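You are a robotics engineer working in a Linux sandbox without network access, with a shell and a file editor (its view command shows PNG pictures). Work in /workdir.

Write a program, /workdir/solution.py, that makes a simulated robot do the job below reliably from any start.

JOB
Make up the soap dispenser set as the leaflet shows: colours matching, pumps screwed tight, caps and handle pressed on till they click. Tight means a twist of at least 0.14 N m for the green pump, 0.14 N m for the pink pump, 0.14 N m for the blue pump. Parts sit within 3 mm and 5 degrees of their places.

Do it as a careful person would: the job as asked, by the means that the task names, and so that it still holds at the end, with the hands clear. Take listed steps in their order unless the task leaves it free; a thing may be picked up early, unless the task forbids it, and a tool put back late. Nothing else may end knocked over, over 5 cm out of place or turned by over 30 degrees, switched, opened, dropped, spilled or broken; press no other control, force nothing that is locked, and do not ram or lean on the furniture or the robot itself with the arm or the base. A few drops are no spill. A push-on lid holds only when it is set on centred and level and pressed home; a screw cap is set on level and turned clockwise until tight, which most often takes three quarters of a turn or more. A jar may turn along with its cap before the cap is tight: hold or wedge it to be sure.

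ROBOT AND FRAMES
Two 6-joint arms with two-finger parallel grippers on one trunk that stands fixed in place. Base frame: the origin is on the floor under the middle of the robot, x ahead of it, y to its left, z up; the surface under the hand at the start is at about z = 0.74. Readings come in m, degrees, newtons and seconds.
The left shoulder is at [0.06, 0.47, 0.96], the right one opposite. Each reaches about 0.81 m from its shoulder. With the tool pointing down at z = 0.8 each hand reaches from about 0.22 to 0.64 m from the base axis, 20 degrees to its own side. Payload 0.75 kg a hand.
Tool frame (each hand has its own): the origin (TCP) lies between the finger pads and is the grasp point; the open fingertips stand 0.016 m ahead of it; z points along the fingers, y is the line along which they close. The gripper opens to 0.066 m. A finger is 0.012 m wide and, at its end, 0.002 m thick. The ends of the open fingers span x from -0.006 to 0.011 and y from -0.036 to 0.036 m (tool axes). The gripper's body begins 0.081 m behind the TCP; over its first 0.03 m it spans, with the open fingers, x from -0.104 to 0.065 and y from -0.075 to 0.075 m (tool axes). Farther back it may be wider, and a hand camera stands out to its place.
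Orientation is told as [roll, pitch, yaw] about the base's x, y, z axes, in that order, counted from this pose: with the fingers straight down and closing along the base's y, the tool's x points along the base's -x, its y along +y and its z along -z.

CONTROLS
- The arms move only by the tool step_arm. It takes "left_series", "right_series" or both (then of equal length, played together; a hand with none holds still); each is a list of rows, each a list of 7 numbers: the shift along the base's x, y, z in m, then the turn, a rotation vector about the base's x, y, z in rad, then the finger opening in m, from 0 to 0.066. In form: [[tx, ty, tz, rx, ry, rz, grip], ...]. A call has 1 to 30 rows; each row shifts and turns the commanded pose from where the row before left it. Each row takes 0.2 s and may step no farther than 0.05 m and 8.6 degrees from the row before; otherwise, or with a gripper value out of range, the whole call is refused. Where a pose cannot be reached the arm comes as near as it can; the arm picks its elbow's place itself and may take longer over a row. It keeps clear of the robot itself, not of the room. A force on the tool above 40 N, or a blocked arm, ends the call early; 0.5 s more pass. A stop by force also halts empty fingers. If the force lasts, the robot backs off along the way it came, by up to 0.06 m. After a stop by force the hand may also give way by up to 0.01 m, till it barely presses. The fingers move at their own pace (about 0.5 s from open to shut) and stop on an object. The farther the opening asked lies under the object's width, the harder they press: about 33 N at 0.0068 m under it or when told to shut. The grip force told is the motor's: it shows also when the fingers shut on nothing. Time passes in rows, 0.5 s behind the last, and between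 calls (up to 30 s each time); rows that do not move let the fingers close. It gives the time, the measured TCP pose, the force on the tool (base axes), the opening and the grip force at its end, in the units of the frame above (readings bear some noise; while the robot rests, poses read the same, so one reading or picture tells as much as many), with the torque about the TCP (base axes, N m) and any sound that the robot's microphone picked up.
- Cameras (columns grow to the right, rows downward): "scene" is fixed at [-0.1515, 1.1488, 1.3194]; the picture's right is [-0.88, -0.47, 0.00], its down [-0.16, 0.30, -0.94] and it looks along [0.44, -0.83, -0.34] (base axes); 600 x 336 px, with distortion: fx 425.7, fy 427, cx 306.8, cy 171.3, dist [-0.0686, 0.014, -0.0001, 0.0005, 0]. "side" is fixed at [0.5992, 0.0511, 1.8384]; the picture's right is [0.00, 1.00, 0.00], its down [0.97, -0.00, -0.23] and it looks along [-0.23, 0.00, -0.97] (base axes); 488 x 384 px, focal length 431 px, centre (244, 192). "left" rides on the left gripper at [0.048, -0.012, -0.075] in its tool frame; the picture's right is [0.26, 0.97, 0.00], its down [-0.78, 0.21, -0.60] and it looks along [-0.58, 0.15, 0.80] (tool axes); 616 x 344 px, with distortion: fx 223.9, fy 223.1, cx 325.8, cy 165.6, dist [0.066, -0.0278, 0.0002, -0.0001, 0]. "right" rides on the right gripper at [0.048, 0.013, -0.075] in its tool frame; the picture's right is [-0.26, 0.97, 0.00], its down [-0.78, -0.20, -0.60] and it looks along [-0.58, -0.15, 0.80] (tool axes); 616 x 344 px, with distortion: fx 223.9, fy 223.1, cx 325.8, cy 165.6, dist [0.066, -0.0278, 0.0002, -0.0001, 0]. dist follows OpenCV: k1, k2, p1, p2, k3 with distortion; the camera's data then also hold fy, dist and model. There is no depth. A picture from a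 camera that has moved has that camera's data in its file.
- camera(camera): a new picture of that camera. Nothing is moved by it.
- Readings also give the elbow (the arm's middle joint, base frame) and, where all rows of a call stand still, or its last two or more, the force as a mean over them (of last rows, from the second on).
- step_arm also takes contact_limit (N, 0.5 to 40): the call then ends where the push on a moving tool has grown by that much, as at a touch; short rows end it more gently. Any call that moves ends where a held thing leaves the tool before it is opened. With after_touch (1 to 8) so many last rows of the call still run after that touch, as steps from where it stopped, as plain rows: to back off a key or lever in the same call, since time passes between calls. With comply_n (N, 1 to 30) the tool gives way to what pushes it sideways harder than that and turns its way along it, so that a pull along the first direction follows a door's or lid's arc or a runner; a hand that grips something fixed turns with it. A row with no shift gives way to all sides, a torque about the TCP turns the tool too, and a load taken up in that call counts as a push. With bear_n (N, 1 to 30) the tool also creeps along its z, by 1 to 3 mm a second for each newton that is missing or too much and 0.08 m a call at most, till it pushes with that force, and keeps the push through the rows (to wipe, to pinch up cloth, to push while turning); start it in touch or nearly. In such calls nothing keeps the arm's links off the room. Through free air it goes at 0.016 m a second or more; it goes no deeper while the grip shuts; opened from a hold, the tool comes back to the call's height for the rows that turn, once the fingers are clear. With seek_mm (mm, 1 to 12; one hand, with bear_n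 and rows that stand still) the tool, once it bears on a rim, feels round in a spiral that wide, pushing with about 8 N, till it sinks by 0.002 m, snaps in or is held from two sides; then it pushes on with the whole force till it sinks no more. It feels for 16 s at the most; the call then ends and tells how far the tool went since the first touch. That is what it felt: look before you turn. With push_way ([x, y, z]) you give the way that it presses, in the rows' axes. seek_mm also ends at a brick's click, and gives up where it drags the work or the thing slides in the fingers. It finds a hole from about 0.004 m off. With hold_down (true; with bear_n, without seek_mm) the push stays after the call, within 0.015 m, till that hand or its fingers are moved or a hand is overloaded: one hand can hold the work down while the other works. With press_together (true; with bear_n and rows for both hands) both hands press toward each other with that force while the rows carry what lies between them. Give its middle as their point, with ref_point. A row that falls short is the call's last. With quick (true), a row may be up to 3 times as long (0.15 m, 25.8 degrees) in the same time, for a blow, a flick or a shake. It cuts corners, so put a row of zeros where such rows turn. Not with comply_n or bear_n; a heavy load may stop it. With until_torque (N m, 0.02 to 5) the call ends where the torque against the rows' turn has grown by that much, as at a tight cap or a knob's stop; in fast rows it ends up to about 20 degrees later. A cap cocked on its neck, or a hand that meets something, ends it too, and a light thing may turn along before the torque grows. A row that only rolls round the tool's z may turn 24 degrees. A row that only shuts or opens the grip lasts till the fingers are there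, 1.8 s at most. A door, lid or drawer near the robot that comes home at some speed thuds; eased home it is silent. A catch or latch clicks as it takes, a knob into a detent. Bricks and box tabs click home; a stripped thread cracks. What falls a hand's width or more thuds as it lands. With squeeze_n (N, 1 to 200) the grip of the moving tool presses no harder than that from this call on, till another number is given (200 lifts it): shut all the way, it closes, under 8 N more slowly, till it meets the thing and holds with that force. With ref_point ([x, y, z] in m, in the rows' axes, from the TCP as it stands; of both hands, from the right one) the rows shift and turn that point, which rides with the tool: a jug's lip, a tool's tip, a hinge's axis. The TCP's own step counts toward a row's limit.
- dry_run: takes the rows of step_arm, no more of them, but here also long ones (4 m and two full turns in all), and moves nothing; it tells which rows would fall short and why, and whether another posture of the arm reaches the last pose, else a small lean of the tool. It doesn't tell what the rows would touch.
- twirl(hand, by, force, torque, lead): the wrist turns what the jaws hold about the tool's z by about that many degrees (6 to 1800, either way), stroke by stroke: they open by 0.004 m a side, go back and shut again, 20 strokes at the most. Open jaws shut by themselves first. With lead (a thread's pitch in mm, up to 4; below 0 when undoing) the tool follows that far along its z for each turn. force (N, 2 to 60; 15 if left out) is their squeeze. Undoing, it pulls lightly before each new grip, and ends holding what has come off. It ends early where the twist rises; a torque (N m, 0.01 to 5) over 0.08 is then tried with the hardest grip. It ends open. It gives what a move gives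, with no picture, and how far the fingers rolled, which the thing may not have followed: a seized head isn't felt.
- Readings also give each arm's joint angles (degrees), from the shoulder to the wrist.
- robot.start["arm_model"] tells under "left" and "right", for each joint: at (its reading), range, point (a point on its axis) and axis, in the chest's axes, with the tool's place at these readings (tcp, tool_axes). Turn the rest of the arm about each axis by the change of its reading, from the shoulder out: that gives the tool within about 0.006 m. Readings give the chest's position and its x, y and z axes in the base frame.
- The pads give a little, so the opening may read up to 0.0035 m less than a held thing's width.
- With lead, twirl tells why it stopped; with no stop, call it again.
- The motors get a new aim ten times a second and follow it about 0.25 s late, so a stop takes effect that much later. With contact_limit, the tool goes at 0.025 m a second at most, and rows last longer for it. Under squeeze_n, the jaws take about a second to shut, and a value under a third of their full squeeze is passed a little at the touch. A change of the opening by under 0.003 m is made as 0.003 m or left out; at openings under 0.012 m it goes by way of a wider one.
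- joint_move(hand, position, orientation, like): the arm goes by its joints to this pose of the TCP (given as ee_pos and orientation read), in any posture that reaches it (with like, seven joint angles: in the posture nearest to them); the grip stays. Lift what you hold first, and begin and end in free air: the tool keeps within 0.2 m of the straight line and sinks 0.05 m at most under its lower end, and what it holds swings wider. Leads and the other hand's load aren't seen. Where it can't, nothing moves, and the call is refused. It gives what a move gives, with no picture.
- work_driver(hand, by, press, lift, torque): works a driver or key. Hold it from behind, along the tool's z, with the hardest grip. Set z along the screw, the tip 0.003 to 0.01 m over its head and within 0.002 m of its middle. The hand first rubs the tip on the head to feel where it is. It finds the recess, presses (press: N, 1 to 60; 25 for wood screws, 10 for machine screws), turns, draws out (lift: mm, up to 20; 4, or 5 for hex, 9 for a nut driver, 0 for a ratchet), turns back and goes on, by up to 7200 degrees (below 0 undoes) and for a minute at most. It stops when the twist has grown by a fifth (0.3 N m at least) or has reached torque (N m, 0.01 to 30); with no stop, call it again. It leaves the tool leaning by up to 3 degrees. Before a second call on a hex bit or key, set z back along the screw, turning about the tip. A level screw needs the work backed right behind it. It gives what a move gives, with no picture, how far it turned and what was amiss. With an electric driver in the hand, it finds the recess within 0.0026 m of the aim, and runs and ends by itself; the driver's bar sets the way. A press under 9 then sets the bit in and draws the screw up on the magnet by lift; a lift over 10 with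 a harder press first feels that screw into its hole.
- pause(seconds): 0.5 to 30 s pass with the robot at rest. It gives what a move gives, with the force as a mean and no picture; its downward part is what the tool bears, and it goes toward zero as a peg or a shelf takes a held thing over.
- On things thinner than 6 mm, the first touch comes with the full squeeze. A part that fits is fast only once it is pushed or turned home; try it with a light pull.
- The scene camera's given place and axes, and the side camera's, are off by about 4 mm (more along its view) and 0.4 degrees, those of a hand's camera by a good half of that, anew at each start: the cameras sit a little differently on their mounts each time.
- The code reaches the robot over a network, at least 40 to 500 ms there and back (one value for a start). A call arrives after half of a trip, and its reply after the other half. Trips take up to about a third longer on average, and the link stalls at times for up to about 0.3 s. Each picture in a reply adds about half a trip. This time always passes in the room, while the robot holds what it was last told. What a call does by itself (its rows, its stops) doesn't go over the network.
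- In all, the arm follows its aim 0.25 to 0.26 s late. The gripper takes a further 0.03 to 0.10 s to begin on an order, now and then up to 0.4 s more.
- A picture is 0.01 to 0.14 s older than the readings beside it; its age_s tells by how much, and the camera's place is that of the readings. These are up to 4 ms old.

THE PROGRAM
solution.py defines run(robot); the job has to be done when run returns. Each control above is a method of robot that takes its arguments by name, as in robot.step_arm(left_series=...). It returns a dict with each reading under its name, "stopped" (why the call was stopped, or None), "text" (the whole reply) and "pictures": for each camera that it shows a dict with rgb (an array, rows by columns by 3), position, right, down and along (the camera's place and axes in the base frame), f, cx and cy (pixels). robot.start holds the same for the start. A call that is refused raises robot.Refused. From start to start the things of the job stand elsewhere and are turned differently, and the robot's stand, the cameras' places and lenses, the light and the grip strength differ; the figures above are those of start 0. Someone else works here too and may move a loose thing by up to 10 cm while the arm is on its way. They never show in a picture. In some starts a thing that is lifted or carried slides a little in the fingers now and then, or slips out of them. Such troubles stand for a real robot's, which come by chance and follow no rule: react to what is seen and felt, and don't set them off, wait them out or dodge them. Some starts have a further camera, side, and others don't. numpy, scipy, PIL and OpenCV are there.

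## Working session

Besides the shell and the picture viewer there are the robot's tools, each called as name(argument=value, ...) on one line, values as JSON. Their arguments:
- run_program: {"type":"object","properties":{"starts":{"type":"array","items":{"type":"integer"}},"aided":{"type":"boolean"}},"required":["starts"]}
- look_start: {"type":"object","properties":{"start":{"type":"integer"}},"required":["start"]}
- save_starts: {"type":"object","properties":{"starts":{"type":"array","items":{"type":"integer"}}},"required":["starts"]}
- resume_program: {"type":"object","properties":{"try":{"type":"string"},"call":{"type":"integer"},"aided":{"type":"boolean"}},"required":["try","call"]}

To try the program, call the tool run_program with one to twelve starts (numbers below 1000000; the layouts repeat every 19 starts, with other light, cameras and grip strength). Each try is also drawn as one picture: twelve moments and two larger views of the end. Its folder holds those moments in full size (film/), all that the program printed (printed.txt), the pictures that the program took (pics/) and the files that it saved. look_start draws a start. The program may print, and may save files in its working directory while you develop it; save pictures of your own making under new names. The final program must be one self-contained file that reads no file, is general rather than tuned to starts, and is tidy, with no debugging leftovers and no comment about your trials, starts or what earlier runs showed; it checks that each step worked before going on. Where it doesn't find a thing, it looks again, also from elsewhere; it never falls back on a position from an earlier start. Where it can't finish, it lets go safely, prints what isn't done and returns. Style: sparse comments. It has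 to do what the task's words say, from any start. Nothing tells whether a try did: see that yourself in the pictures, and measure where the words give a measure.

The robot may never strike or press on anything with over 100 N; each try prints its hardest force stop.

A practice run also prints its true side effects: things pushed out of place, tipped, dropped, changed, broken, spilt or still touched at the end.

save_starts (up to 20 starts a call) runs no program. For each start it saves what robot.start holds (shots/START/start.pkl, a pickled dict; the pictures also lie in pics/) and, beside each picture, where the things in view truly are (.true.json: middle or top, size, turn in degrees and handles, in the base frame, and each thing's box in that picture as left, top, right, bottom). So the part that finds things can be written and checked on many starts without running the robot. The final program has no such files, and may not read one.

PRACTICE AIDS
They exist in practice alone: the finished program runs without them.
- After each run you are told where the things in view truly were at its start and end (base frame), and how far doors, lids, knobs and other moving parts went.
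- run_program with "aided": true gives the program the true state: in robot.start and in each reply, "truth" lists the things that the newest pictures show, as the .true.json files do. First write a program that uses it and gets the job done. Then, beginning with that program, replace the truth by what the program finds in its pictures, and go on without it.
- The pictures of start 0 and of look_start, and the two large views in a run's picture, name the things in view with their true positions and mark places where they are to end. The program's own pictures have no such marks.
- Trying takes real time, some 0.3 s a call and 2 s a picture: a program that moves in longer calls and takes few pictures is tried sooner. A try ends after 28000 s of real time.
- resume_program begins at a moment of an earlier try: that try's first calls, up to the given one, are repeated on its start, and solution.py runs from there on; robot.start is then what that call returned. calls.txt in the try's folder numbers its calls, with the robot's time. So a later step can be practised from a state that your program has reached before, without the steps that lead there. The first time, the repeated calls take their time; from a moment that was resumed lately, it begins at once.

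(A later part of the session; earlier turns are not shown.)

run_program(starts=[47,44,39,50,55,48,51,53], aided=true)

```text
start 47: the program ran to its end; ended at 1276 s after 578 calls; force stops 0; side effects: none; picture: runs/028_start47/film.png
truly, at the start (base frame, m): green bottle middle [0.368, 0.17, 0.802], turned -56.0 degrees; pink bottle middle [0.636, 0.217, 0.802], turned 55.0 degrees; blue bottle middle [0.395, 0.383, 0.802], turned -144.0 degrees; price ticket middle [0.56, 0.0, 0.77], turned -90.0 degrees; green pump middle [0.52, -0.22, 0.823], turned -90.0 degrees; green cap middle [0.405, -0.314, 0.767], turned 41.0 degrees; pink pump middle [0.52, -0.295, 0.823], turned -90.0 degrees; pink cap middle [0.476, -0.045, 0.767], turned 87.0 degrees; blue pump middle [0.52, -0.37, 0.823], turned -90.0 degrees; blue cap middle [0.443, -0.381, 0.767], turned -135.0 degrees; carrying handle middle [0.555, 0.25, 0.843], turned -90.0 degrees; bottle carrier middle [0.404, -0.02, 0.766], turned -90.0 degrees; pump board middle [0.485, -0.02, 0.788], turned -90.0 degrees
truly, at the end (base frame, m): green bottle middle [0.409, 0.04, 0.808], turned -88.0 degrees; pink bottle middle [0.408, -0.018, 0.808], turned -95.0 degrees; blue bottle middle [0.407, -0.076, 0.808], turned -92.0 degrees; price ticket middle [0.371, -0.018, 0.783], turned -91.0 degrees; green pump middle [0.409, 0.04, 0.834], turned -91.0 degrees; green cap middle [0.409, 0.04, 0.884], turned 55.0 degrees; pink pump middle [0.408, -0.018, 0.834], turned 180.0 degrees; pink cap middle [0.408, -0.018, 0.884], turned 26.0 degrees; blue pump middle [0.407, -0.076, 0.834], turned 39.0 degrees; blue cap middle [0.407, -0.076, 0.884], turned -84.0 degrees; carrying handle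 middle [0.409, -0.018, 0.85], turned -91.0 degrees
Not seen in place at the end: ticket.

start 44: the program ran to its end; ended at 1281 s after 545 calls; force stops 0; side effects: none; picture: runs/028_start44/film.png
truly, at the start (base frame, m): green bottle middle [0.477, 0.054, 0.802], turned -68.0 degrees; pink bottle middle [0.627, 0.063, 0.802], turned 104.0 degrees; blue bottle middle [0.384, 0.304, 0.802], turned -34.0 degrees; price ticket middle [0.56, -0.1, 0.77], turned -90.0 degrees; green pump middle [0.52, -0.32, 0.823], turned -90.0 degrees; green cap middle [0.511, -0.094, 0.767], turned -153.0 degrees; pink pump middle [0.52, -0.395, 0.823], turned -90.0 degrees; pink cap middle [0.617, -0.468, 0.767], turned 77.0 degrees; blue pump middle [0.52, -0.47, 0.823], turned -90.0 degrees; blue cap middle [0.556, -0.229, 0.767], turned -3.0 degrees; carrying handle middle [0.555, 0.15, 0.843], turned -90.0 degrees; bottle carrier middle [0.404, -0.12, 0.766], turned -90.0 degrees; pump board middle [0.485, -0.12, 0.788], turned -90.0 degrees
truly, at the end (base frame, m): green bottle middle [0.407, -0.063, 0.808], turned -93.0 degrees; pink bottle middle [0.406, -0.122, 0.808], turned -90.0 degrees; blue bottle middle [0.406, -0.179, 0.808], turned -91.0 degrees; price ticket middle [0.368, -0.122, 0.776], turned -90.0 degrees; green pump middle [0.407, -0.063, 0.834], turned -67.0 degrees; green cap middle [0.407, -0.063, 0.884], turned -149.0 degrees; pink pump middle [0.406, -0.122, 0.834], turned 153.0 degrees; pink cap middle [0.406, -0.122, 0.884], turned 123.0 degrees; blue pump middle [0.406, -0.179, 0.834], turned 63.0 degrees; blue cap middle [0.406, -0.179, 0.884], turned 8.0 degrees; carrying handle middle [0.407, -0.122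, 0.85], turned -90.0 degrees
The set is made up.

start 39: the program ran to its end; ended at 1249 s after 532 calls; force stops 0; side effects: none; picture: runs/028_start39/film.png
truly, at the start (base frame, m): green bottle middle [0.492, 0.031, 0.802], turned 68.0 degrees; pink bottle middle [0.32, 0.145, 0.802], turned 23.0 degrees; blue bottle middle [0.435, 0.323, 0.802], turned 153.0 degrees; price ticket middle [0.51, -0.05, 0.77], turned -90.0 degrees; green pump middle [0.47, -0.27, 0.823], turned -90.0 degrees; green cap middle [0.301, -0.262, 0.767], turned 100.0 degrees; pink pump middle [0.47, -0.345, 0.823], turned -90.0 degrees; pink cap middle [0.378, -0.448, 0.767], turned 143.0 degrees; blue pump middle [0.47, -0.42, 0.823], turned -90.0 degrees; blue cap middle [0.572, -0.27, 0.767], turned -100.0 degrees; carrying handle middle [0.505, 0.2, 0.843], turned -90.0 degrees; bottle carrier middle [0.354, -0.07, 0.766], turned -90.0 degrees; pump board middle [0.435, -0.07, 0.788], turned -90.0 degrees
truly, at the end (base frame, m): green bottle middle [0.362, -0.013, 0.808], turned -93.0 degrees; pink bottle middle [0.361, -0.07, 0.808], turned -93.0 degrees; blue bottle middle [0.358, -0.129, 0.808], turned -91.0 degrees; price ticket middle [0.322, -0.069, 0.776], turned -91.0 degrees; green pump middle [0.362, -0.013, 0.834], turned 170.0 degrees; green cap middle [0.362, -0.013, 0.884], turned 116.0 degrees; pink pump middle [0.361, -0.07, 0.834], turned -149.0 degrees; pink cap middle [0.361, -0.07, 0.884], turned -143.0 degrees; blue pump middle [0.358, -0.129, 0.834], turned 86.0 degrees; blue cap middle [0.358, -0.129, 0.884], turned -72.0 degrees; carrying handle middle [0.36, -0.07, 0.85], turned -91.0 degrees; orange lead middle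 [0.54, 0.574, 0.743]
The set is made up.

start 50: the program ran to its end; ended at 1187 s after 563 calls; force stops 0; side effects: none; picture: runs/028_start50/film.png
truly, at the start (base frame, m): green bottle middle [0.356, 0.359, 0.802], turned 105.0 degrees; pink bottle middle [0.362, 0.189, 0.802], turned -135.0 degrees; blue bottle middle [0.446, 0.362, 0.802], turned 137.0 degrees; price ticket middle [0.56, 0.0, 0.77], turned -90.0 degrees; green pump middle [0.52, -0.22, 0.823], turned -90.0 degrees; green cap middle [0.384, -0.196, 0.767], turned -41.0 degrees; pink pump middle [0.52, -0.295, 0.823], turned -90.0 degrees; pink cap middle [0.445, -0.461, 0.767], turned 95.0 degrees; blue pump middle [0.52, -0.37, 0.823], turned -90.0 degrees; blue cap middle [0.612, -0.217, 0.767], turned -166.0 degrees; carrying handle middle [0.555, 0.25, 0.843], turned -90.0 degrees; bottle carrier middle [0.404, -0.02, 0.766], turned -90.0 degrees; pump board middle [0.485, -0.02, 0.788], turned -90.0 degrees
truly, at the end (base frame, m): green bottle middle [0.407, 0.039, 0.808], turned -87.0 degrees; pink bottle middle [0.407, -0.019, 0.808], turned -89.0 degrees; blue bottle middle [0.405, -0.076, 0.808], turned -92.0 degrees; price ticket middle [0.368, -0.018, 0.776], turned -91.0 degrees; green pump middle [0.407, 0.039, 0.834], turned 139.0 degrees; green cap middle [0.407, 0.039, 0.884], turned -23.0 degrees; pink pump middle [0.407, -0.019, 0.834], turned 4.0 degrees; pink cap middle [0.407, -0.019, 0.884], turned 145.0 degrees; blue pump middle [0.405, -0.076, 0.834], turned 130.0 degrees; blue cap middle [0.405, -0.076, 0.884], turned -143.0 degrees; carrying handle middle [0.406, -0.019, 0.85], turned -91.0 degrees
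The label of the pink bottle may not face the front.
The set is made up.

start 55: the program ran to its end; ended at 829 s after 472 calls; force stops 0; side effects: none; picture: runs/028_start55/film.png
truly, at the start (base frame, m): green bottle middle [0.486, 0.362, 0.802], turned -86.0 degrees; pink bottle middle [0.494, 0.264, 0.802], turned -97.0 degrees; blue bottle middle [0.41, 0.249, 0.802], turned -6.0 degrees; price ticket middle [0.56, 0.1, 0.77], turned -90.0 degrees; green pump middle [0.52, -0.12, 0.823], turned -90.0 degrees; green cap middle [0.346, -0.326, 0.767], turned 176.0 degrees; pink pump middle [0.52, -0.195, 0.823], turned -90.0 degrees; pink cap middle [0.635, -0.166, 0.767], turned -29.0 degrees; blue pump middle [0.52, -0.27, 0.823], turned -90.0 degrees; blue cap middle [0.442, -0.18, 0.767], turned -114.0 degrees; carrying handle middle [0.555, 0.35, 0.843], turned -90.0 degrees; bottle carrier middle [0.404, 0.08, 0.766], turned -90.0 degrees; pump board middle [0.485, 0.08, 0.788], turned -90.0 degrees
truly, at the end (base frame, m): green bottle middle [0.443, 0.116, 0.808], turned -82.0 degrees; pink bottle middle [0.446, 0.058, 0.808], turned -118.0 degrees; blue bottle middle [0.448, -0.001, 0.808], turned -26.0 degrees; price ticket middle [0.56, 0.1, 0.77], turned -90.0 degrees; green pump middle [0.443, 0.116, 0.834], turned -7.0 degrees; green cap middle [0.346, -0.326, 0.767], turned 176.0 degrees; pink pump middle [0.404, 0.084, 0.791], turned -92.0 degrees; pink cap middle [0.635, -0.166, 0.767], turned -29.0 degrees; blue pump middle [0.52, -0.269, 0.823], turned -93.0 degrees; blue cap middle [0.442, -0.18, 0.767], turned -114.0 degrees; carrying handle middle [0.555, 0.35, 0.843], turned -90.0 degrees
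Stopped: the pink pump could not be gripped. Not done: pink pump, blue pump, green cap, pink cap, blue cap, ticket, handle.

start 48: the program ran to its end; ended at 1130 s after 551 calls; force stops 0; side effects: none; picture: runs/028_start48/film.png
truly, at the start (base frame, m): green bottle middle [0.337, 0.257, 0.802], turned -52.0 degrees; pink bottle middle [0.413, 0.068, 0.802], turned 91.0 degrees; blue bottle middle [0.355, 0.378, 0.802], turned 33.0 degrees; price ticket middle [0.46, 0.0, 0.77], turned -90.0 degrees; green pump middle [0.42, -0.22, 0.823], turned -90.0 degrees; green cap middle [0.262, -0.191, 0.767], turned -164.0 degrees; pink pump middle [0.42, -0.295, 0.823], turned -90.0 degrees; pink cap middle [0.267, -0.39, 0.767], turned 82.0 degrees; blue pump middle [0.42, -0.37, 0.823], turned -90.0 degrees; blue cap middle [0.524, -0.231, 0.767], turned -89.0 degrees; carrying handle middle [0.455, 0.25, 0.843], turned -90.0 degrees; bottle carrier middle [0.304, -0.02, 0.766], turned -90.0 degrees; pump board middle [0.385, -0.02, 0.788], turned -90.0 degrees; leaflet middle [0.716, -0.113, 0.873], turned -99.0 degrees
truly, at the end (base frame, m): green bottle middle [0.312, 0.041, 0.808], turned -90.0 degrees; pink bottle middle [0.31, -0.018, 0.808], turned -95.0 degrees; blue bottle middle [0.307, -0.076, 0.808], turned -92.0 degrees; price ticket middle [0.273, -0.016, 0.776], turned -93.0 degrees; green pump middle [0.312, 0.041, 0.834], turned -80.0 degrees; green cap middle [0.312, 0.041, 0.884], turned -160.0 degrees; pink pump middle [0.31, -0.018, 0.834], turned 126.0 degrees; pink cap middle [0.31, -0.018, 0.884], turned 115.0 degrees; blue pump middle [0.307, -0.076, 0.834], turned -124.0 degrees; blue cap middle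 [0.307, -0.076, 0.884], turned -72.0 degrees; carrying handle middle [0.31, -0.018, 0.85], turned -93.0 degrees; orange lead middle [0.49, 0.624, 0.743]
The set is made up.

start 51: the program ran to its end; ended at 1151 s after 547 calls; force stops 0; side effects: none; picture: runs/028_start51/film.png
truly, at the start (base frame, m): green bottle middle [0.399, 0.299, 0.802], turned -12.0 degrees; pink bottle middle [0.379, 0.489, 0.802], turned 145.0 degrees; blue bottle middle [0.523, 0.333, 0.802], turned -160.0 degrees; price ticket middle [0.46, 0.1, 0.77], turned -90.0 degrees; green pump middle [0.42, -0.12, 0.823], turned -90.0 degrees; green cap middle [0.359, -0.293, 0.767], turned -130.0 degrees; pink pump middle [0.42, -0.195, 0.823], turned -90.0 degrees; pink cap middle [0.253, -0.343, 0.767], turned -81.0 degrees; blue pump middle [0.42, -0.27, 0.823], turned -90.0 degrees; blue cap middle [0.521, -0.25, 0.767], turned -82.0 degrees; carrying handle middle [0.455, 0.35, 0.843], turned -90.0 degrees; bottle carrier middle [0.304, 0.08, 0.766], turned -90.0 degrees; pump board middle [0.385, 0.08, 0.788], turned -90.0 degrees; leaflet middle [0.688, 0.013, 0.873], turned -87.0 degrees
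truly, at the end (base frame, m): green bottle middle [0.308, 0.139, 0.808], turned -89.0 degrees; pink bottle middle [0.306, 0.081, 0.808], turned -92.0 degrees; blue bottle middle [0.307, 0.023, 0.808], turned -91.0 degrees; price ticket middle [0.269, 0.082, 0.776], turned -90.0 degrees; green pump middle [0.308, 0.139, 0.834], turned -106.0 degrees; green cap middle [0.308, 0.139, 0.884], turned -35.0 degrees; pink pump middle [0.306, 0.081, 0.834], turned 122.0 degrees; pink cap middle [0.306, 0.081, 0.884], turned -38.0 degrees; blue pump middle [0.307, 0.023, 0.834], turned -101.0 degrees; blue cap middle [0.307, 0.023, 0.884], turned -63.0 degrees; carrying handle middle [0.307, 0.081, 0.85], turned -91.0 degrees
The set is made up.

start 53: the program ran to its end; ended at 2322 s after 892 calls; force stops 0; side effects: none; picture: runs/028_start53/film.png
truly, at the start (base frame, m): green bottle middle [0.388, 0.254, 0.802], turned 30.0 degrees; pink bottle middle [0.536, 0.025, 0.802], turned -27.0 degrees; blue bottle middle [0.291, 0.163, 0.802], turned 75.0 degrees; price ticket middle [0.46, -0.05, 0.77], turned -90.0 degrees; green pump middle [0.42, -0.27, 0.823], turned -90.0 degrees; green cap middle [0.522, -0.319, 0.767], turned 161.0 degrees; pink pump middle [0.42, -0.345, 0.823], turned -90.0 degrees; pink cap middle [0.406, -0.156, 0.767], turned 103.0 degrees; blue pump middle [0.42, -0.42, 0.823], turned -90.0 degrees; blue cap middle [0.502, -0.444, 0.767], turned 72.0 degrees; carrying handle middle [0.455, 0.2, 0.843], turned -90.0 degrees; bottle carrier middle [0.304, -0.07, 0.766], turned -90.0 degrees; pump board middle [0.385, -0.07, 0.788], turned -90.0 degrees; leaflet middle [0.733, -0.107, 0.873], turned -92.0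 degrees
truly, at the end (base frame, m): green bottle middle [0.314, -0.01, 0.808], turned -95.0 degrees; pink bottle middle [0.31, -0.069, 0.808], turned -97.0 degrees; blue bottle middle [0.306, -0.126, 0.808], turned -93.0 degrees; price ticket middle [0.272, -0.066, 0.776], turned -94.0 degrees; green pump middle [0.314, -0.01, 0.834], turned -140.0 degrees; green cap middle [0.314, -0.01, 0.884], turned -153.0 degrees; pink pump middle [0.31, -0.069, 0.834], turned -99.0 degrees; pink cap middle [0.31, -0.069, 0.884], turned 106.0 degrees; blue pump middle [0.306, -0.126, 0.834], turned 162.0 degrees; blue cap middle [0.306, -0.126, 0.884], turned 123.0 degrees; carrying handle middle [0.31, -0.068, 0.85], turned -94.0 degrees; orange lead middle [0.49, 0.574, 0.743]
The set is made up.
```

```bash
cd /workdir && ls && ls runs | tail -20 && wc -l dev/*.py
```

```text
build.sh
cams.pkl
dev
dev_025
dev_027
e1.py
e2.py
ed.py
ja.pkl
ja.py
ja2.py
k0.py
ks.py
ksall.sh
lg.sh
lib.py
lo.sh
m1.png
m2.png
mont.py
mounts.pkl
off.py
old
pics
plot.py
runs
shots
solution.py
start0
t1.py
t10.py
t11.py
t12.py
t13.py
t14.py
t15.py
t2.py
t20.py
t21.py
t22.py
t23.py
t24.py
t25.py
t26.py
t27.py
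t28.py
t29.py
t3.py
t30.py
t31.py
t32.py
t32b.py
t33.py
t34.py
t4.py
t5.py
t6.py
t7.py
t8.py
t9.py
tr.py
tt.py
v0.py
viz.py
026_start25
026_start26
026_start28
026_start36
027_start39
027_start40
027_start42
027_start43
027_start44
027_start45
027_start47
027_start84
028_start39
028_start44
028_start47
028_start48
028_start50
028_start51
028_start53
028_start55
    32 dev/base0.py
    28 dev/kin0.py
   179 dev/p1_kin.py
   110 dev/p2_arm.py
    99 dev/p3_shape.py
   108 dev/p4_parts.py
   214 dev/p5_view.py
   325 dev/p6_world.py
   175 dev/p7_move.py
    34 dev/p8_dbg.py
   390 dev/p9_job.py
   360 dev/p9z_steps.py
     3 dev/x1.py
    11 dev/x_common.py
     8 dev/xc.py
  2076 total
```

```bash
cd /workdir && cat dev/p9z_steps.py
```

```text
# ---------------------------------------------------------------- the job

BOSS, STROKE = 31.5 * MM, 330 * DEG
LABEL_HALF, AZIMUTHS = 57 * DEG, np.arange(180) * 2 * DEG
# The ticket goes in leaning toward the robot, since the fingers find no room beside the bottles.
SLANTS = [pose(np.array([0.3, 0, 7.5]) * MM) @ turn(EY, -angle * DEG) for angle in (7, 9)]


class Job(Handler):
    """The steps of the leaflet. Each can be begun again after any Trouble."""

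    def __init__(self, world):
        super().__init__(world)
        self.dither, self.clicks = np.zeros(3), 0

    @property
    def clicked(self):
        """Whether a click has been heard in this step."""
        return self.world.link.clicks > self.clicks

    def bring(self, thing, poses):
        """Get a part over one of these poses, given in its seat's frame. Returns the hand and that pose."""
        parent, seat = self.world.seat(thing)
        poses = [seat @ T for T in poses]
        goals = [parent.place() @ T for T in poses]
        self.empty_hands(thing)
        hand = thing.parent if thing.parent in self.world.hands else self.pick(thing, goals)
        return hand, pose(self.dither) @ self.carry(hand, thing, parent, poses)

    def enter(self, hand, thing, T, point=np.zeros(3), touching=False):
        """Lower the held part past T, where a point of it may catch on a rim; if it does, rub till it slips in."""
        self.line(hand, self.tool_for(hand, thing, raised(T, -5 * MM)), 2.5 * MM, touching)
        for radius in (2.5 * MM, 4 * MM, 5.5 * MM, None):
            self.check_hold(hand)
            miss = apply(T, point) - apply(thing.place(), point)
            dbg('enter', thing.name, -miss / MM, hand.reading('wrist_force'))  # DBG
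            if miss[2] > 2.3 * MM or self.clicked:
                return
            if radius:
                hand.rub(apply(inv(hand.place()) @ thing.place(), point), np.r_[0.8 * miss[:2], -1.5 * MM], radius)
        self.back_off(hand, thing)

    def lower(self, hand, thing, T, slack):
        """Bring the held part on to T, or back off if it stays higher than the slack."""
        self.line(hand, self.tool_for(hand, thing, T), 2.5 * MM, True)
        self.check_hold(hand)
        dbg('lower', thing.name, (thing.place() - T)[:3, 3] / MM, hand.reading('wrist_force'))  # DBG
        if thing.place()[2, 3] - T[2, 3] > slack and not self.clicked:
            self.back_off(hand, thing)

    def back_off(self, hand, thing):
        parent, seat = self.world.seat(thing)
        hand.relax()
        rise = (parent.place() @ seat - thing.place())[2, 3] + 0.8 * HOVER[thing.kind]
        self.withdraw(hand, max(rise, 5 * MM))
        raise Trouble(f"the {thing.name} does not go in")

    def confirm(self, thing, hands, proud=0.0):
        """See that a part stands on its seat, or about this far proud of it."""
        parent, seat = self.world.seat(thing)
        seat = raised(seat, proud) @ turn(EZ, heading(inv(parent.place()) @ thing.place()) * (thing.kind == "pump"))
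        self.stir()
        thing.put(parent, seat, spread((0.3, 0.3, 3), (1, 1, 0)))
        seen = self.look(*hands)
        height = (thing.place() - parent.place() @ seat)[2, 3]
        dbg('confirm', thing.name, seen[thing], round(height / MM, 1)); dbg_truth(self.world, thing, self.world.carrier)  # DBG
        thing.put(parent, seat, spread((0.1, 0.1, 0.3), (0.2, 0.2, 0)))
        return well_seen(seen, thing) and abs(height) < 2.5 * MM + proud

    def sits(self, thing, hand, proud=0.0):
        """Confirm a part, from two sides if need be."""
        if self.confirm(thing, [hand], proud):
            return True
        with suppress(Trouble):
            self.withdraw(hand, 0.03)
        self.watch(self.other(hand), apply(thing.place(), thing.skin))
        return self.confirm(thing, self.world.hands, proud)

    def insist(self, thing, hand, proud=0.0):
        """A part that is not seen in its place counts as loose again."""
        if not self.sits(thing, hand, proud):
            thing.attach(self.world.board)
            thing.loosen(spread(5, 8))
            if not well_seen(self.world.fit(self.shots), thing):
                self.missing[thing] = [thing.place()]
            raise Trouble(f"the {thing.name} is not in its place")

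    def fit_bottle(self, bottle):
        hand, goal = self.bring(bottle, TURNS)
        self.align(hand, bottle, raised(goal, HOLE_DEPTH + 4 * MM), 0.9 * MM)
        self.enter(hand, bottle, raised(goal, HOLE_DEPTH - 6 * MM))
        self.lower(hand, bottle, raised(goal, -2 * MM), 9 * MM)
        self.release(hand, bottle, self.world.board, 0.03)
        self.insist(bottle, hand)

    def fit_pump(self, pump):
        bottle, seat = self.world.seat(pump)
        if pump.parent is not bottle:
            hand, goal = self.bring(pump, TURNS)
            self.align(hand, pump, raised(goal, 0.097), 3.5 * MM, EZ * -77 * MM)
            self.align(hand, pump, raised(goal, 0.036), 2.5 * MM)
            local = inv(bottle.place()) @ goal
            self.measure(hand, pump, 1, 2)
            goal = bottle.place() @ local
            self.align(hand, pump, raised(goal, 0.017), 0.8 * MM)
            self.enter(hand, pump, raised(goal, 12.5 * MM))
            self.lower(hand, pump, raised(goal, -2 * MM), THREAD + 6 * MM)
            self.release(hand, pump, bottle, 0.055)
            pump.put(bottle, raised(seat, THREAD) @ turn(EZ, heading(pump.local)), spread((0.3, 0.3, 1.5), (0.5, 0.5, 0)))
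        hand = self.nearest(pump.place()[:3, 3])
        self.visit(hand, self.over_boss(hand, pump, -STROKE / 2, 0.042), 0.05)
        sweep = [np.r_[hand.q[:5], roll] for roll in HEADINGS]
        if self.clearance(hand, sweep, []).min() < 0.06:
            self.park(self.other(hand))
        self.stir()
        self.look(hand)
        for angle in (STROKE, STROKE, 130 * DEG):
            self.turn_pump(hand, pump, -STROKE / 2, angle, 16)
            tight = angle < STROKE and self.tighten(hand, pump)
            self.leave_boss(hand, 0.011 if angle == STROKE else 0.044)
        if not self.sits(pump, hand) or not tight:
            raise Trouble(f"the {pump.name} is not tight")
        self.face_label(hand, pump)

    def over_boss(self, hand, pump, roll, height):
        """Upright, with the fingertips this high over the collar and the last joint at roll."""
        point = pump.place()[:3, 3] + EZ * (COLLAR + 5 * MM + height)
        x, y, _ = point - hand.chain.shoulder
        yaw = np.arctan2(y, x) - roll - hand.belief.x[hand.joint_slots][5]
        return self.within_reach(hand, pose(point, facing(yaw)) @ pose(-PINCH))

    def turn_pump(self, hand, pump, roll, angle, newtons):
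        """One stroke. The jaws hold the boss, so that the fingertips can bear on the collar below it."""
        hand.opening = 0.046
        if abs(roll - hand.q[5]) > 5 * DEG:
            hand.spin(roll - hand.q[5], 22 * DEG)
        for height in (1.5 * MM, 3.5 * MM, 0, 5.5 * MM):
            self.settle(hand, self.over_boss(hand, pump, roll, height + 1.5 * MM), 1.1 * MM, PINCH, 6)
            hand.grip(0)
            dbg('boss', hand.width, (apply(hand.place(), PINCH) - pump.place()[:3, 3]) / MM)  # DBG
            if abs(hand.width - BOSS) < 3.5 * MM:
                break
            self.leave_boss(hand)
        else:
            raise Trouble(f"the {pump.name} could not be gripped")
        if newtons:
            hand.push(newtons)
        hand.spin(angle, 12 * DEG, True, force=-EZ * newtons)
        pump.local = pump.local @ turn(EZ, -angle)
        pump.local[2, 3] = max(PUMP_SEAT, pump.local[2, 3] - THREAD * abs(angle) / (720 * DEG))
        dbg('turned', (apply(hand.place(), PINCH) - pump.place()[:3, 3]) / MM, hand.reading('wrist_force'), dbg_rel(self.world, pump))  # DBG

    def leave_boss(self, hand, rise=0.011):
        hand.relax()
        hand.grip(0.046)
        self.withdraw(hand, rise)

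    def tighten(self, hand, pump):
        """Press the bottle down and cant it in its hole so that it sticks, and turn till the twist stops the hand."""
        carrier, upright, stops = self.world.carrier.place(), hand.q, 0
        homeward = carrier[:3, 1] * (1 if (inv(carrier) @ self.world.board.place())[1, 3] > 0 else -1)
        pivot = pose(apply(pump.parent.place(), EZ * HOLE_DEPTH / 2))
        for side in (homeward, -homeward):
            canted = hand.solve(pivot @ turn(np.cross(EZ, side), 2 * DEG) @ inv(pivot) @ hand.place(), 3 * DEG)
            if canted is not None and (canted[2] > 45 * DEG or side[1] * hand.sign > 0):
                break
        else:
            side, canted = hand.sign * carrier[:3, 1], upright
        force = 7 * side - 28 * EZ
        while stops < 2 and hand.q[5] < STROKE / 2 - 25 * DEG:
            hand.push(28)
            hand.follow(np.linspace(hand.goal, np.r_[canted[:5], hand.goal[5]], 4)[1:], True, force=force)
            hand.spin(min(60 * DEG, STROKE / 2 - hand.q[5]), 3 * DEG, True, force=force, rest=0, until_torque=0.25)
            stops += "torque" in str(hand.link.read["stopped"])
            dbg('wedge', bool(hand.link.read["stopped"]), hand.q[5] // DEG, dbg_rel(self.world, pump))  # DBG
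        pump.local = pump.local @ turn(EZ, upright[5] - hand.q[5])
        hand.follow(np.linspace(hand.q, np.r_[upright[:5], hand.q[5]], 4), True)
        return stops > 0

    def label_votes(self, hand, pump, yaw):
        """Look at the bottle. For each azimuth: above zero where the label shows, below where the bare bottle does."""
        bottle, out = pump.parent, np.c_[np.cos(AZIMUTHS), np.sin(AZIMUTHS), 0 * AZIMUTHS]
        T = pose(pump.place()[:3, 3] + EZ * 0.07, facing(heading(bottle.place()) + yaw)) @ pose(EX * 0.06 - PINCH)
        self.visit(hand, self.within_reach(hand, T), OPEN)
        self.stir()
        self.look(hand)
        view, camera = self.shots[0].view, self.shots[0].camera
        points = apply(bottle.place(), out * 24.7 * MM + np.linspace(50, 70, 5)[:, None, None] * EZ * MM).reshape(-1, 3)
        toward = out[:, :2] @ unit(apply(inv(bottle.place()), camera[:3, 3])[:2]) > np.cos(45 * DEG)
        white = np.clip((0.17 - sample(view.saturation, view.project(camera, points))) / 0.04, -1, 1)
        votes = white * self.visible(view, camera, points, self.world.placed())
        dbg('votes', ''.join('#+ -.'[int(np.clip(2.5 - 2.5 * v, 0, 4))] for v in (toward * votes.reshape(5, -1).mean(0))[40:141]))  # DBG
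        return toward * votes.reshape(5, -1).mean(0)

    def face_label(self, hand, pump):
        """Look for an edge of the label from the front left and right, and turn the label to the front."""
        covers = np.abs(wrap(AZIMUTHS[:, None] - AZIMUTHS)) < LABEL_HALF
        for _ in range(5):
            score = np.zeros(len(AZIMUTHS))
            for side in (hand.sign, -hand.sign):
                score += covers @ self.label_votes(hand, pump, -side * 45 * DEG)
                odds = np.exp(score - score.max())
                middle = np.angle(odds * covers[odds.argmax()] @ np.exp(1j * AZIMUTHS))
                doubt = np.sqrt(odds @ wrap(AZIMUTHS - middle) ** 2 / odds.sum())
                dbg('label', round(wrap(middle - np.pi) / DEG), round(doubt / DEG), dbg_rel(self.world, pump))  # DBG
                if doubt < 6 * DEG:
                    break
            angle = wrap(middle - np.pi)
            if abs(angle) < 3.5 * DEG:
                return
            angle += 2 * np.pi * (angle < STROKE - 2 * np.pi)
            roll = np.clip(hand.q[5], -STROKE / 2 - min(angle, 0), STROKE / 2 - max(angle, 0))
            self.visit(hand, self.over_boss(hand, pump, roll, 0.042), 0.05)
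            self.turn_pump(hand, pump, roll, angle, 0)
            self.leave_boss(hand, 0.044)
        print(f"The label of the {pump.parent.name} may not face the front.")

    def press(self, hand, forces):
        """Push down ever harder till the part clicks."""
        for newtons in forces:
            if not self.clicked and hand.reading("wrist_force")[2] < 32:
                hand.push(newtons)
                dbg('press', newtons, hand.place()[:3, 3] / MM, hand.reading('wrist_force'), hand.width)  # DBG

    def press_top(self, thing):
        """Press a part that stands in place home with the fingertips. Returns the hand."""
        top = apply(thing.place(), EZ * thing.skin[:, 2].max())
        hand = self.nearest(top)
        T = pose(top + EZ * 5 * MM, facing(heading(self.world.carrier.place()) - hand.sign * 90 * DEG)) @ pose(-PINCH)
        self.visit(hand, self.within_reach(hand, raised(T, 0.025)), thing.solids[0].radius)
        self.settle(hand, self.within_reach(hand, raised(T, 5 * MM)), MM, PINCH)
        self.line(hand, raised(hand.place(), -8 * MM), 2.5 * MM)
        self.press(hand, (10, 17, 23, 28, 33, 38))
        hand.relax()
        self.withdraw(hand, 0.03)
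        hand.grip(OPEN)
        return hand

    def snap_on(self, thing):
        """Press a part that has been set on home: in the grip, and failing that from above."""
        hand = thing.parent if thing.parent in self.world.hands else self.nearest(thing.place()[:3, 3])
        if self.held(hand):
            self.press(hand, (9, 16, 22) if abs(hand.place()[2, 1]) < 0.5 else ())
            self.release(hand, thing, self.world.board, 0.045)
        if not self.clicked:
            self.insist(thing, hand, 3.5 * MM)
            hand = self.press_top(thing)
        if not self.clicked:
            raise Trouble(f"the {thing.name} has not clicked home")
        if not self.sits(thing, hand):
            print(f"The {thing.name} has clicked, but does not show well in its place.")

    def fit_cap(self, cap):
        if not self.clicked:
            hand, goal = self.bring(cap, TURNS)
            past_nozzle = pose(self.world.pumps[cap.colour].place()[:3, 0] * -2.3 * MM) @ goal
            self.align(hand, cap, raised(past_nozzle, 0.037), 0.9 * MM)
            self.enter(hand, cap, raised(past_nozzle, 0.03))
            self.lower(hand, cap, raised(goal, 0.013), 7 * MM)
            self.enter(hand, cap, raised(goal, 7.3 * MM))
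        self.snap_on(cap)

    def fit_ticket(self, ticket):
        """One corner goes into the slot and on to its end; let go, the ticket then drops in."""
        carrier, seat = self.world.seat(ticket)
        hand, goal = self.bring(ticket, SLANTS)
        corner = leading_corner(inv(ticket.place()) @ hand.place())
        onward = carrier.place()[:3, :3] @ unit(corner)
        short = pose(-7 * MM * onward) @ goal
        self.align(hand, ticket, pose((-2 * MM, 0, 0.026)) @ short, np.array([2, 4]) * MM, corner)
        self.align(hand, ticket, raised(short, 10 * MM), np.array([0.7, 3]) * MM, corner)
        self.enter(hand, ticket, raised(short, 5.5 * MM), corner)
        self.lower(hand, ticket, pose(1.5 * MM * (onward - EZ)) @ goal, 7 * MM)
        self.measure(hand, ticket, 0.7, 3)
        near, far = apply(inv(carrier.place() @ seat) @ ticket.place(), [corner, -corner])
        dbg('corners', near / MM, far / MM)  # DBG
        if near[2] > SLOT_DEPTH - 2.5 * MM or abs(near[0]) > 3 * MM or abs(far[0]) > 5 * MM:
            self.back_off(hand, ticket)
        ticket.attach(self.world.board)
        hand.grip(7 * MM)
        self.line(hand, pose(goal[:3, 2] * (0.03, 0, 0.03)) @ hand.place())
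        self.insist(ticket, self.other(hand))

    def fit_handle(self, handle):
        if not self.clicked:
            hand, goal = self.bring(handle, TURNS[::12])
            self.align(hand, handle, raised(goal, HOLE_DEPTH + 4 * MM), 0.8 * MM)
            self.enter(hand, handle, raised(goal, HOLE_DEPTH - 2 * MM))
            self.lower(hand, handle, raised(goal, 2 * MM), 8 * MM)
        self.snap_on(handle)

    def persist(self, step, thing):
        """Try a step again after trouble, every third time with a new grasp."""
        self.clicks = self.world.link.clicks
        for attempt in range(9):
            self.dither = self.random.normal(0, 0.2 * MM * max(attempt - 1, 0), 3) * (1, 1, 0)
            try:
                for hand in self.world.hands:
                    self.check_hold(hand)
                self.find_missing()
                if attempt % 3 == 0 and not self.clicked:
                    self.empty_hands()
                return step(thing)
            except Trouble as trouble:
                dbg('TROUBLE', self.world.link.calls, trouble)  # DBG
                last = trouble
        raise last

    def inspect(self, parts):
        """Look the set over from two sides; returns the parts that do not show in their places."""
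        for hand in self.world.hands:
            self.watch(hand, np.vstack([apply(part.place(), part.skin[::4]) for part in parts]))
        self.stir()
        seen = self.world.fit([self.world.shoot(hand) for hand in self.world.hands])
        return [part for part in parts if seen[part][0] > 24 and not well_seen(seen, part, 0.4)]

    def empty_hands(self, keep=None):
        for hand in self.world.hands:
            thing = self.held(hand)
            for stand in self.stands(thing)[:8] if thing not in (None, keep) else []:
                with suppress(Trouble):
                    if self.held(hand):
                        self.set_down(hand, thing, stand)

    def clear_hands(self):
        """Put down what is held, at worst on whatever is below it, and draw both hands back."""
        self.empty_hands()
        for hand in self.world.hands:
            try:
                thing = self.held(hand)
                if thing:
                    height = apply(inv(self.world.board.place()) @ thing.place(), thing.skin)[:, 2].min()
                    self.line(hand, raised(hand.place(), -height), 4 * MM, contact_limit=8)
                    self.release(hand, thing, self.world.board)
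                self.park(hand)
            except Trouble as trouble:
                print(f"Not parked: {trouble}.")


def run(robot):
    world = World(Link(robot))
    job = Job(world)
    steps = ([(job.fit_bottle, bottle) for bottle in world.bottles.values()]
             + [(job.fit_pump, pump) for pump in world.pumps.values()]
             + [(job.fit_cap, cap) for cap in world.caps.values()]
             + [(job.fit_ticket, world.ticket), (job.fit_handle, world.handle)])
    parts = [thing for _, thing in steps]
    try:
        job.survey()
        while steps:
            dbg_save(job, steps[0][1].name)  # DBG
            job.persist(*steps[0])
            del steps[0]
        amiss = ", ".join(thing.name for thing in job.inspect(parts))
        print(f"Not seen in place at the end: {amiss}." if amiss else "The set is made up.")
    except Trouble as trouble:
        print(f"Stopped: {trouble}. Not done: {', '.join(thing.name for _, thing in steps)}.")
    job.clear_hands()
```

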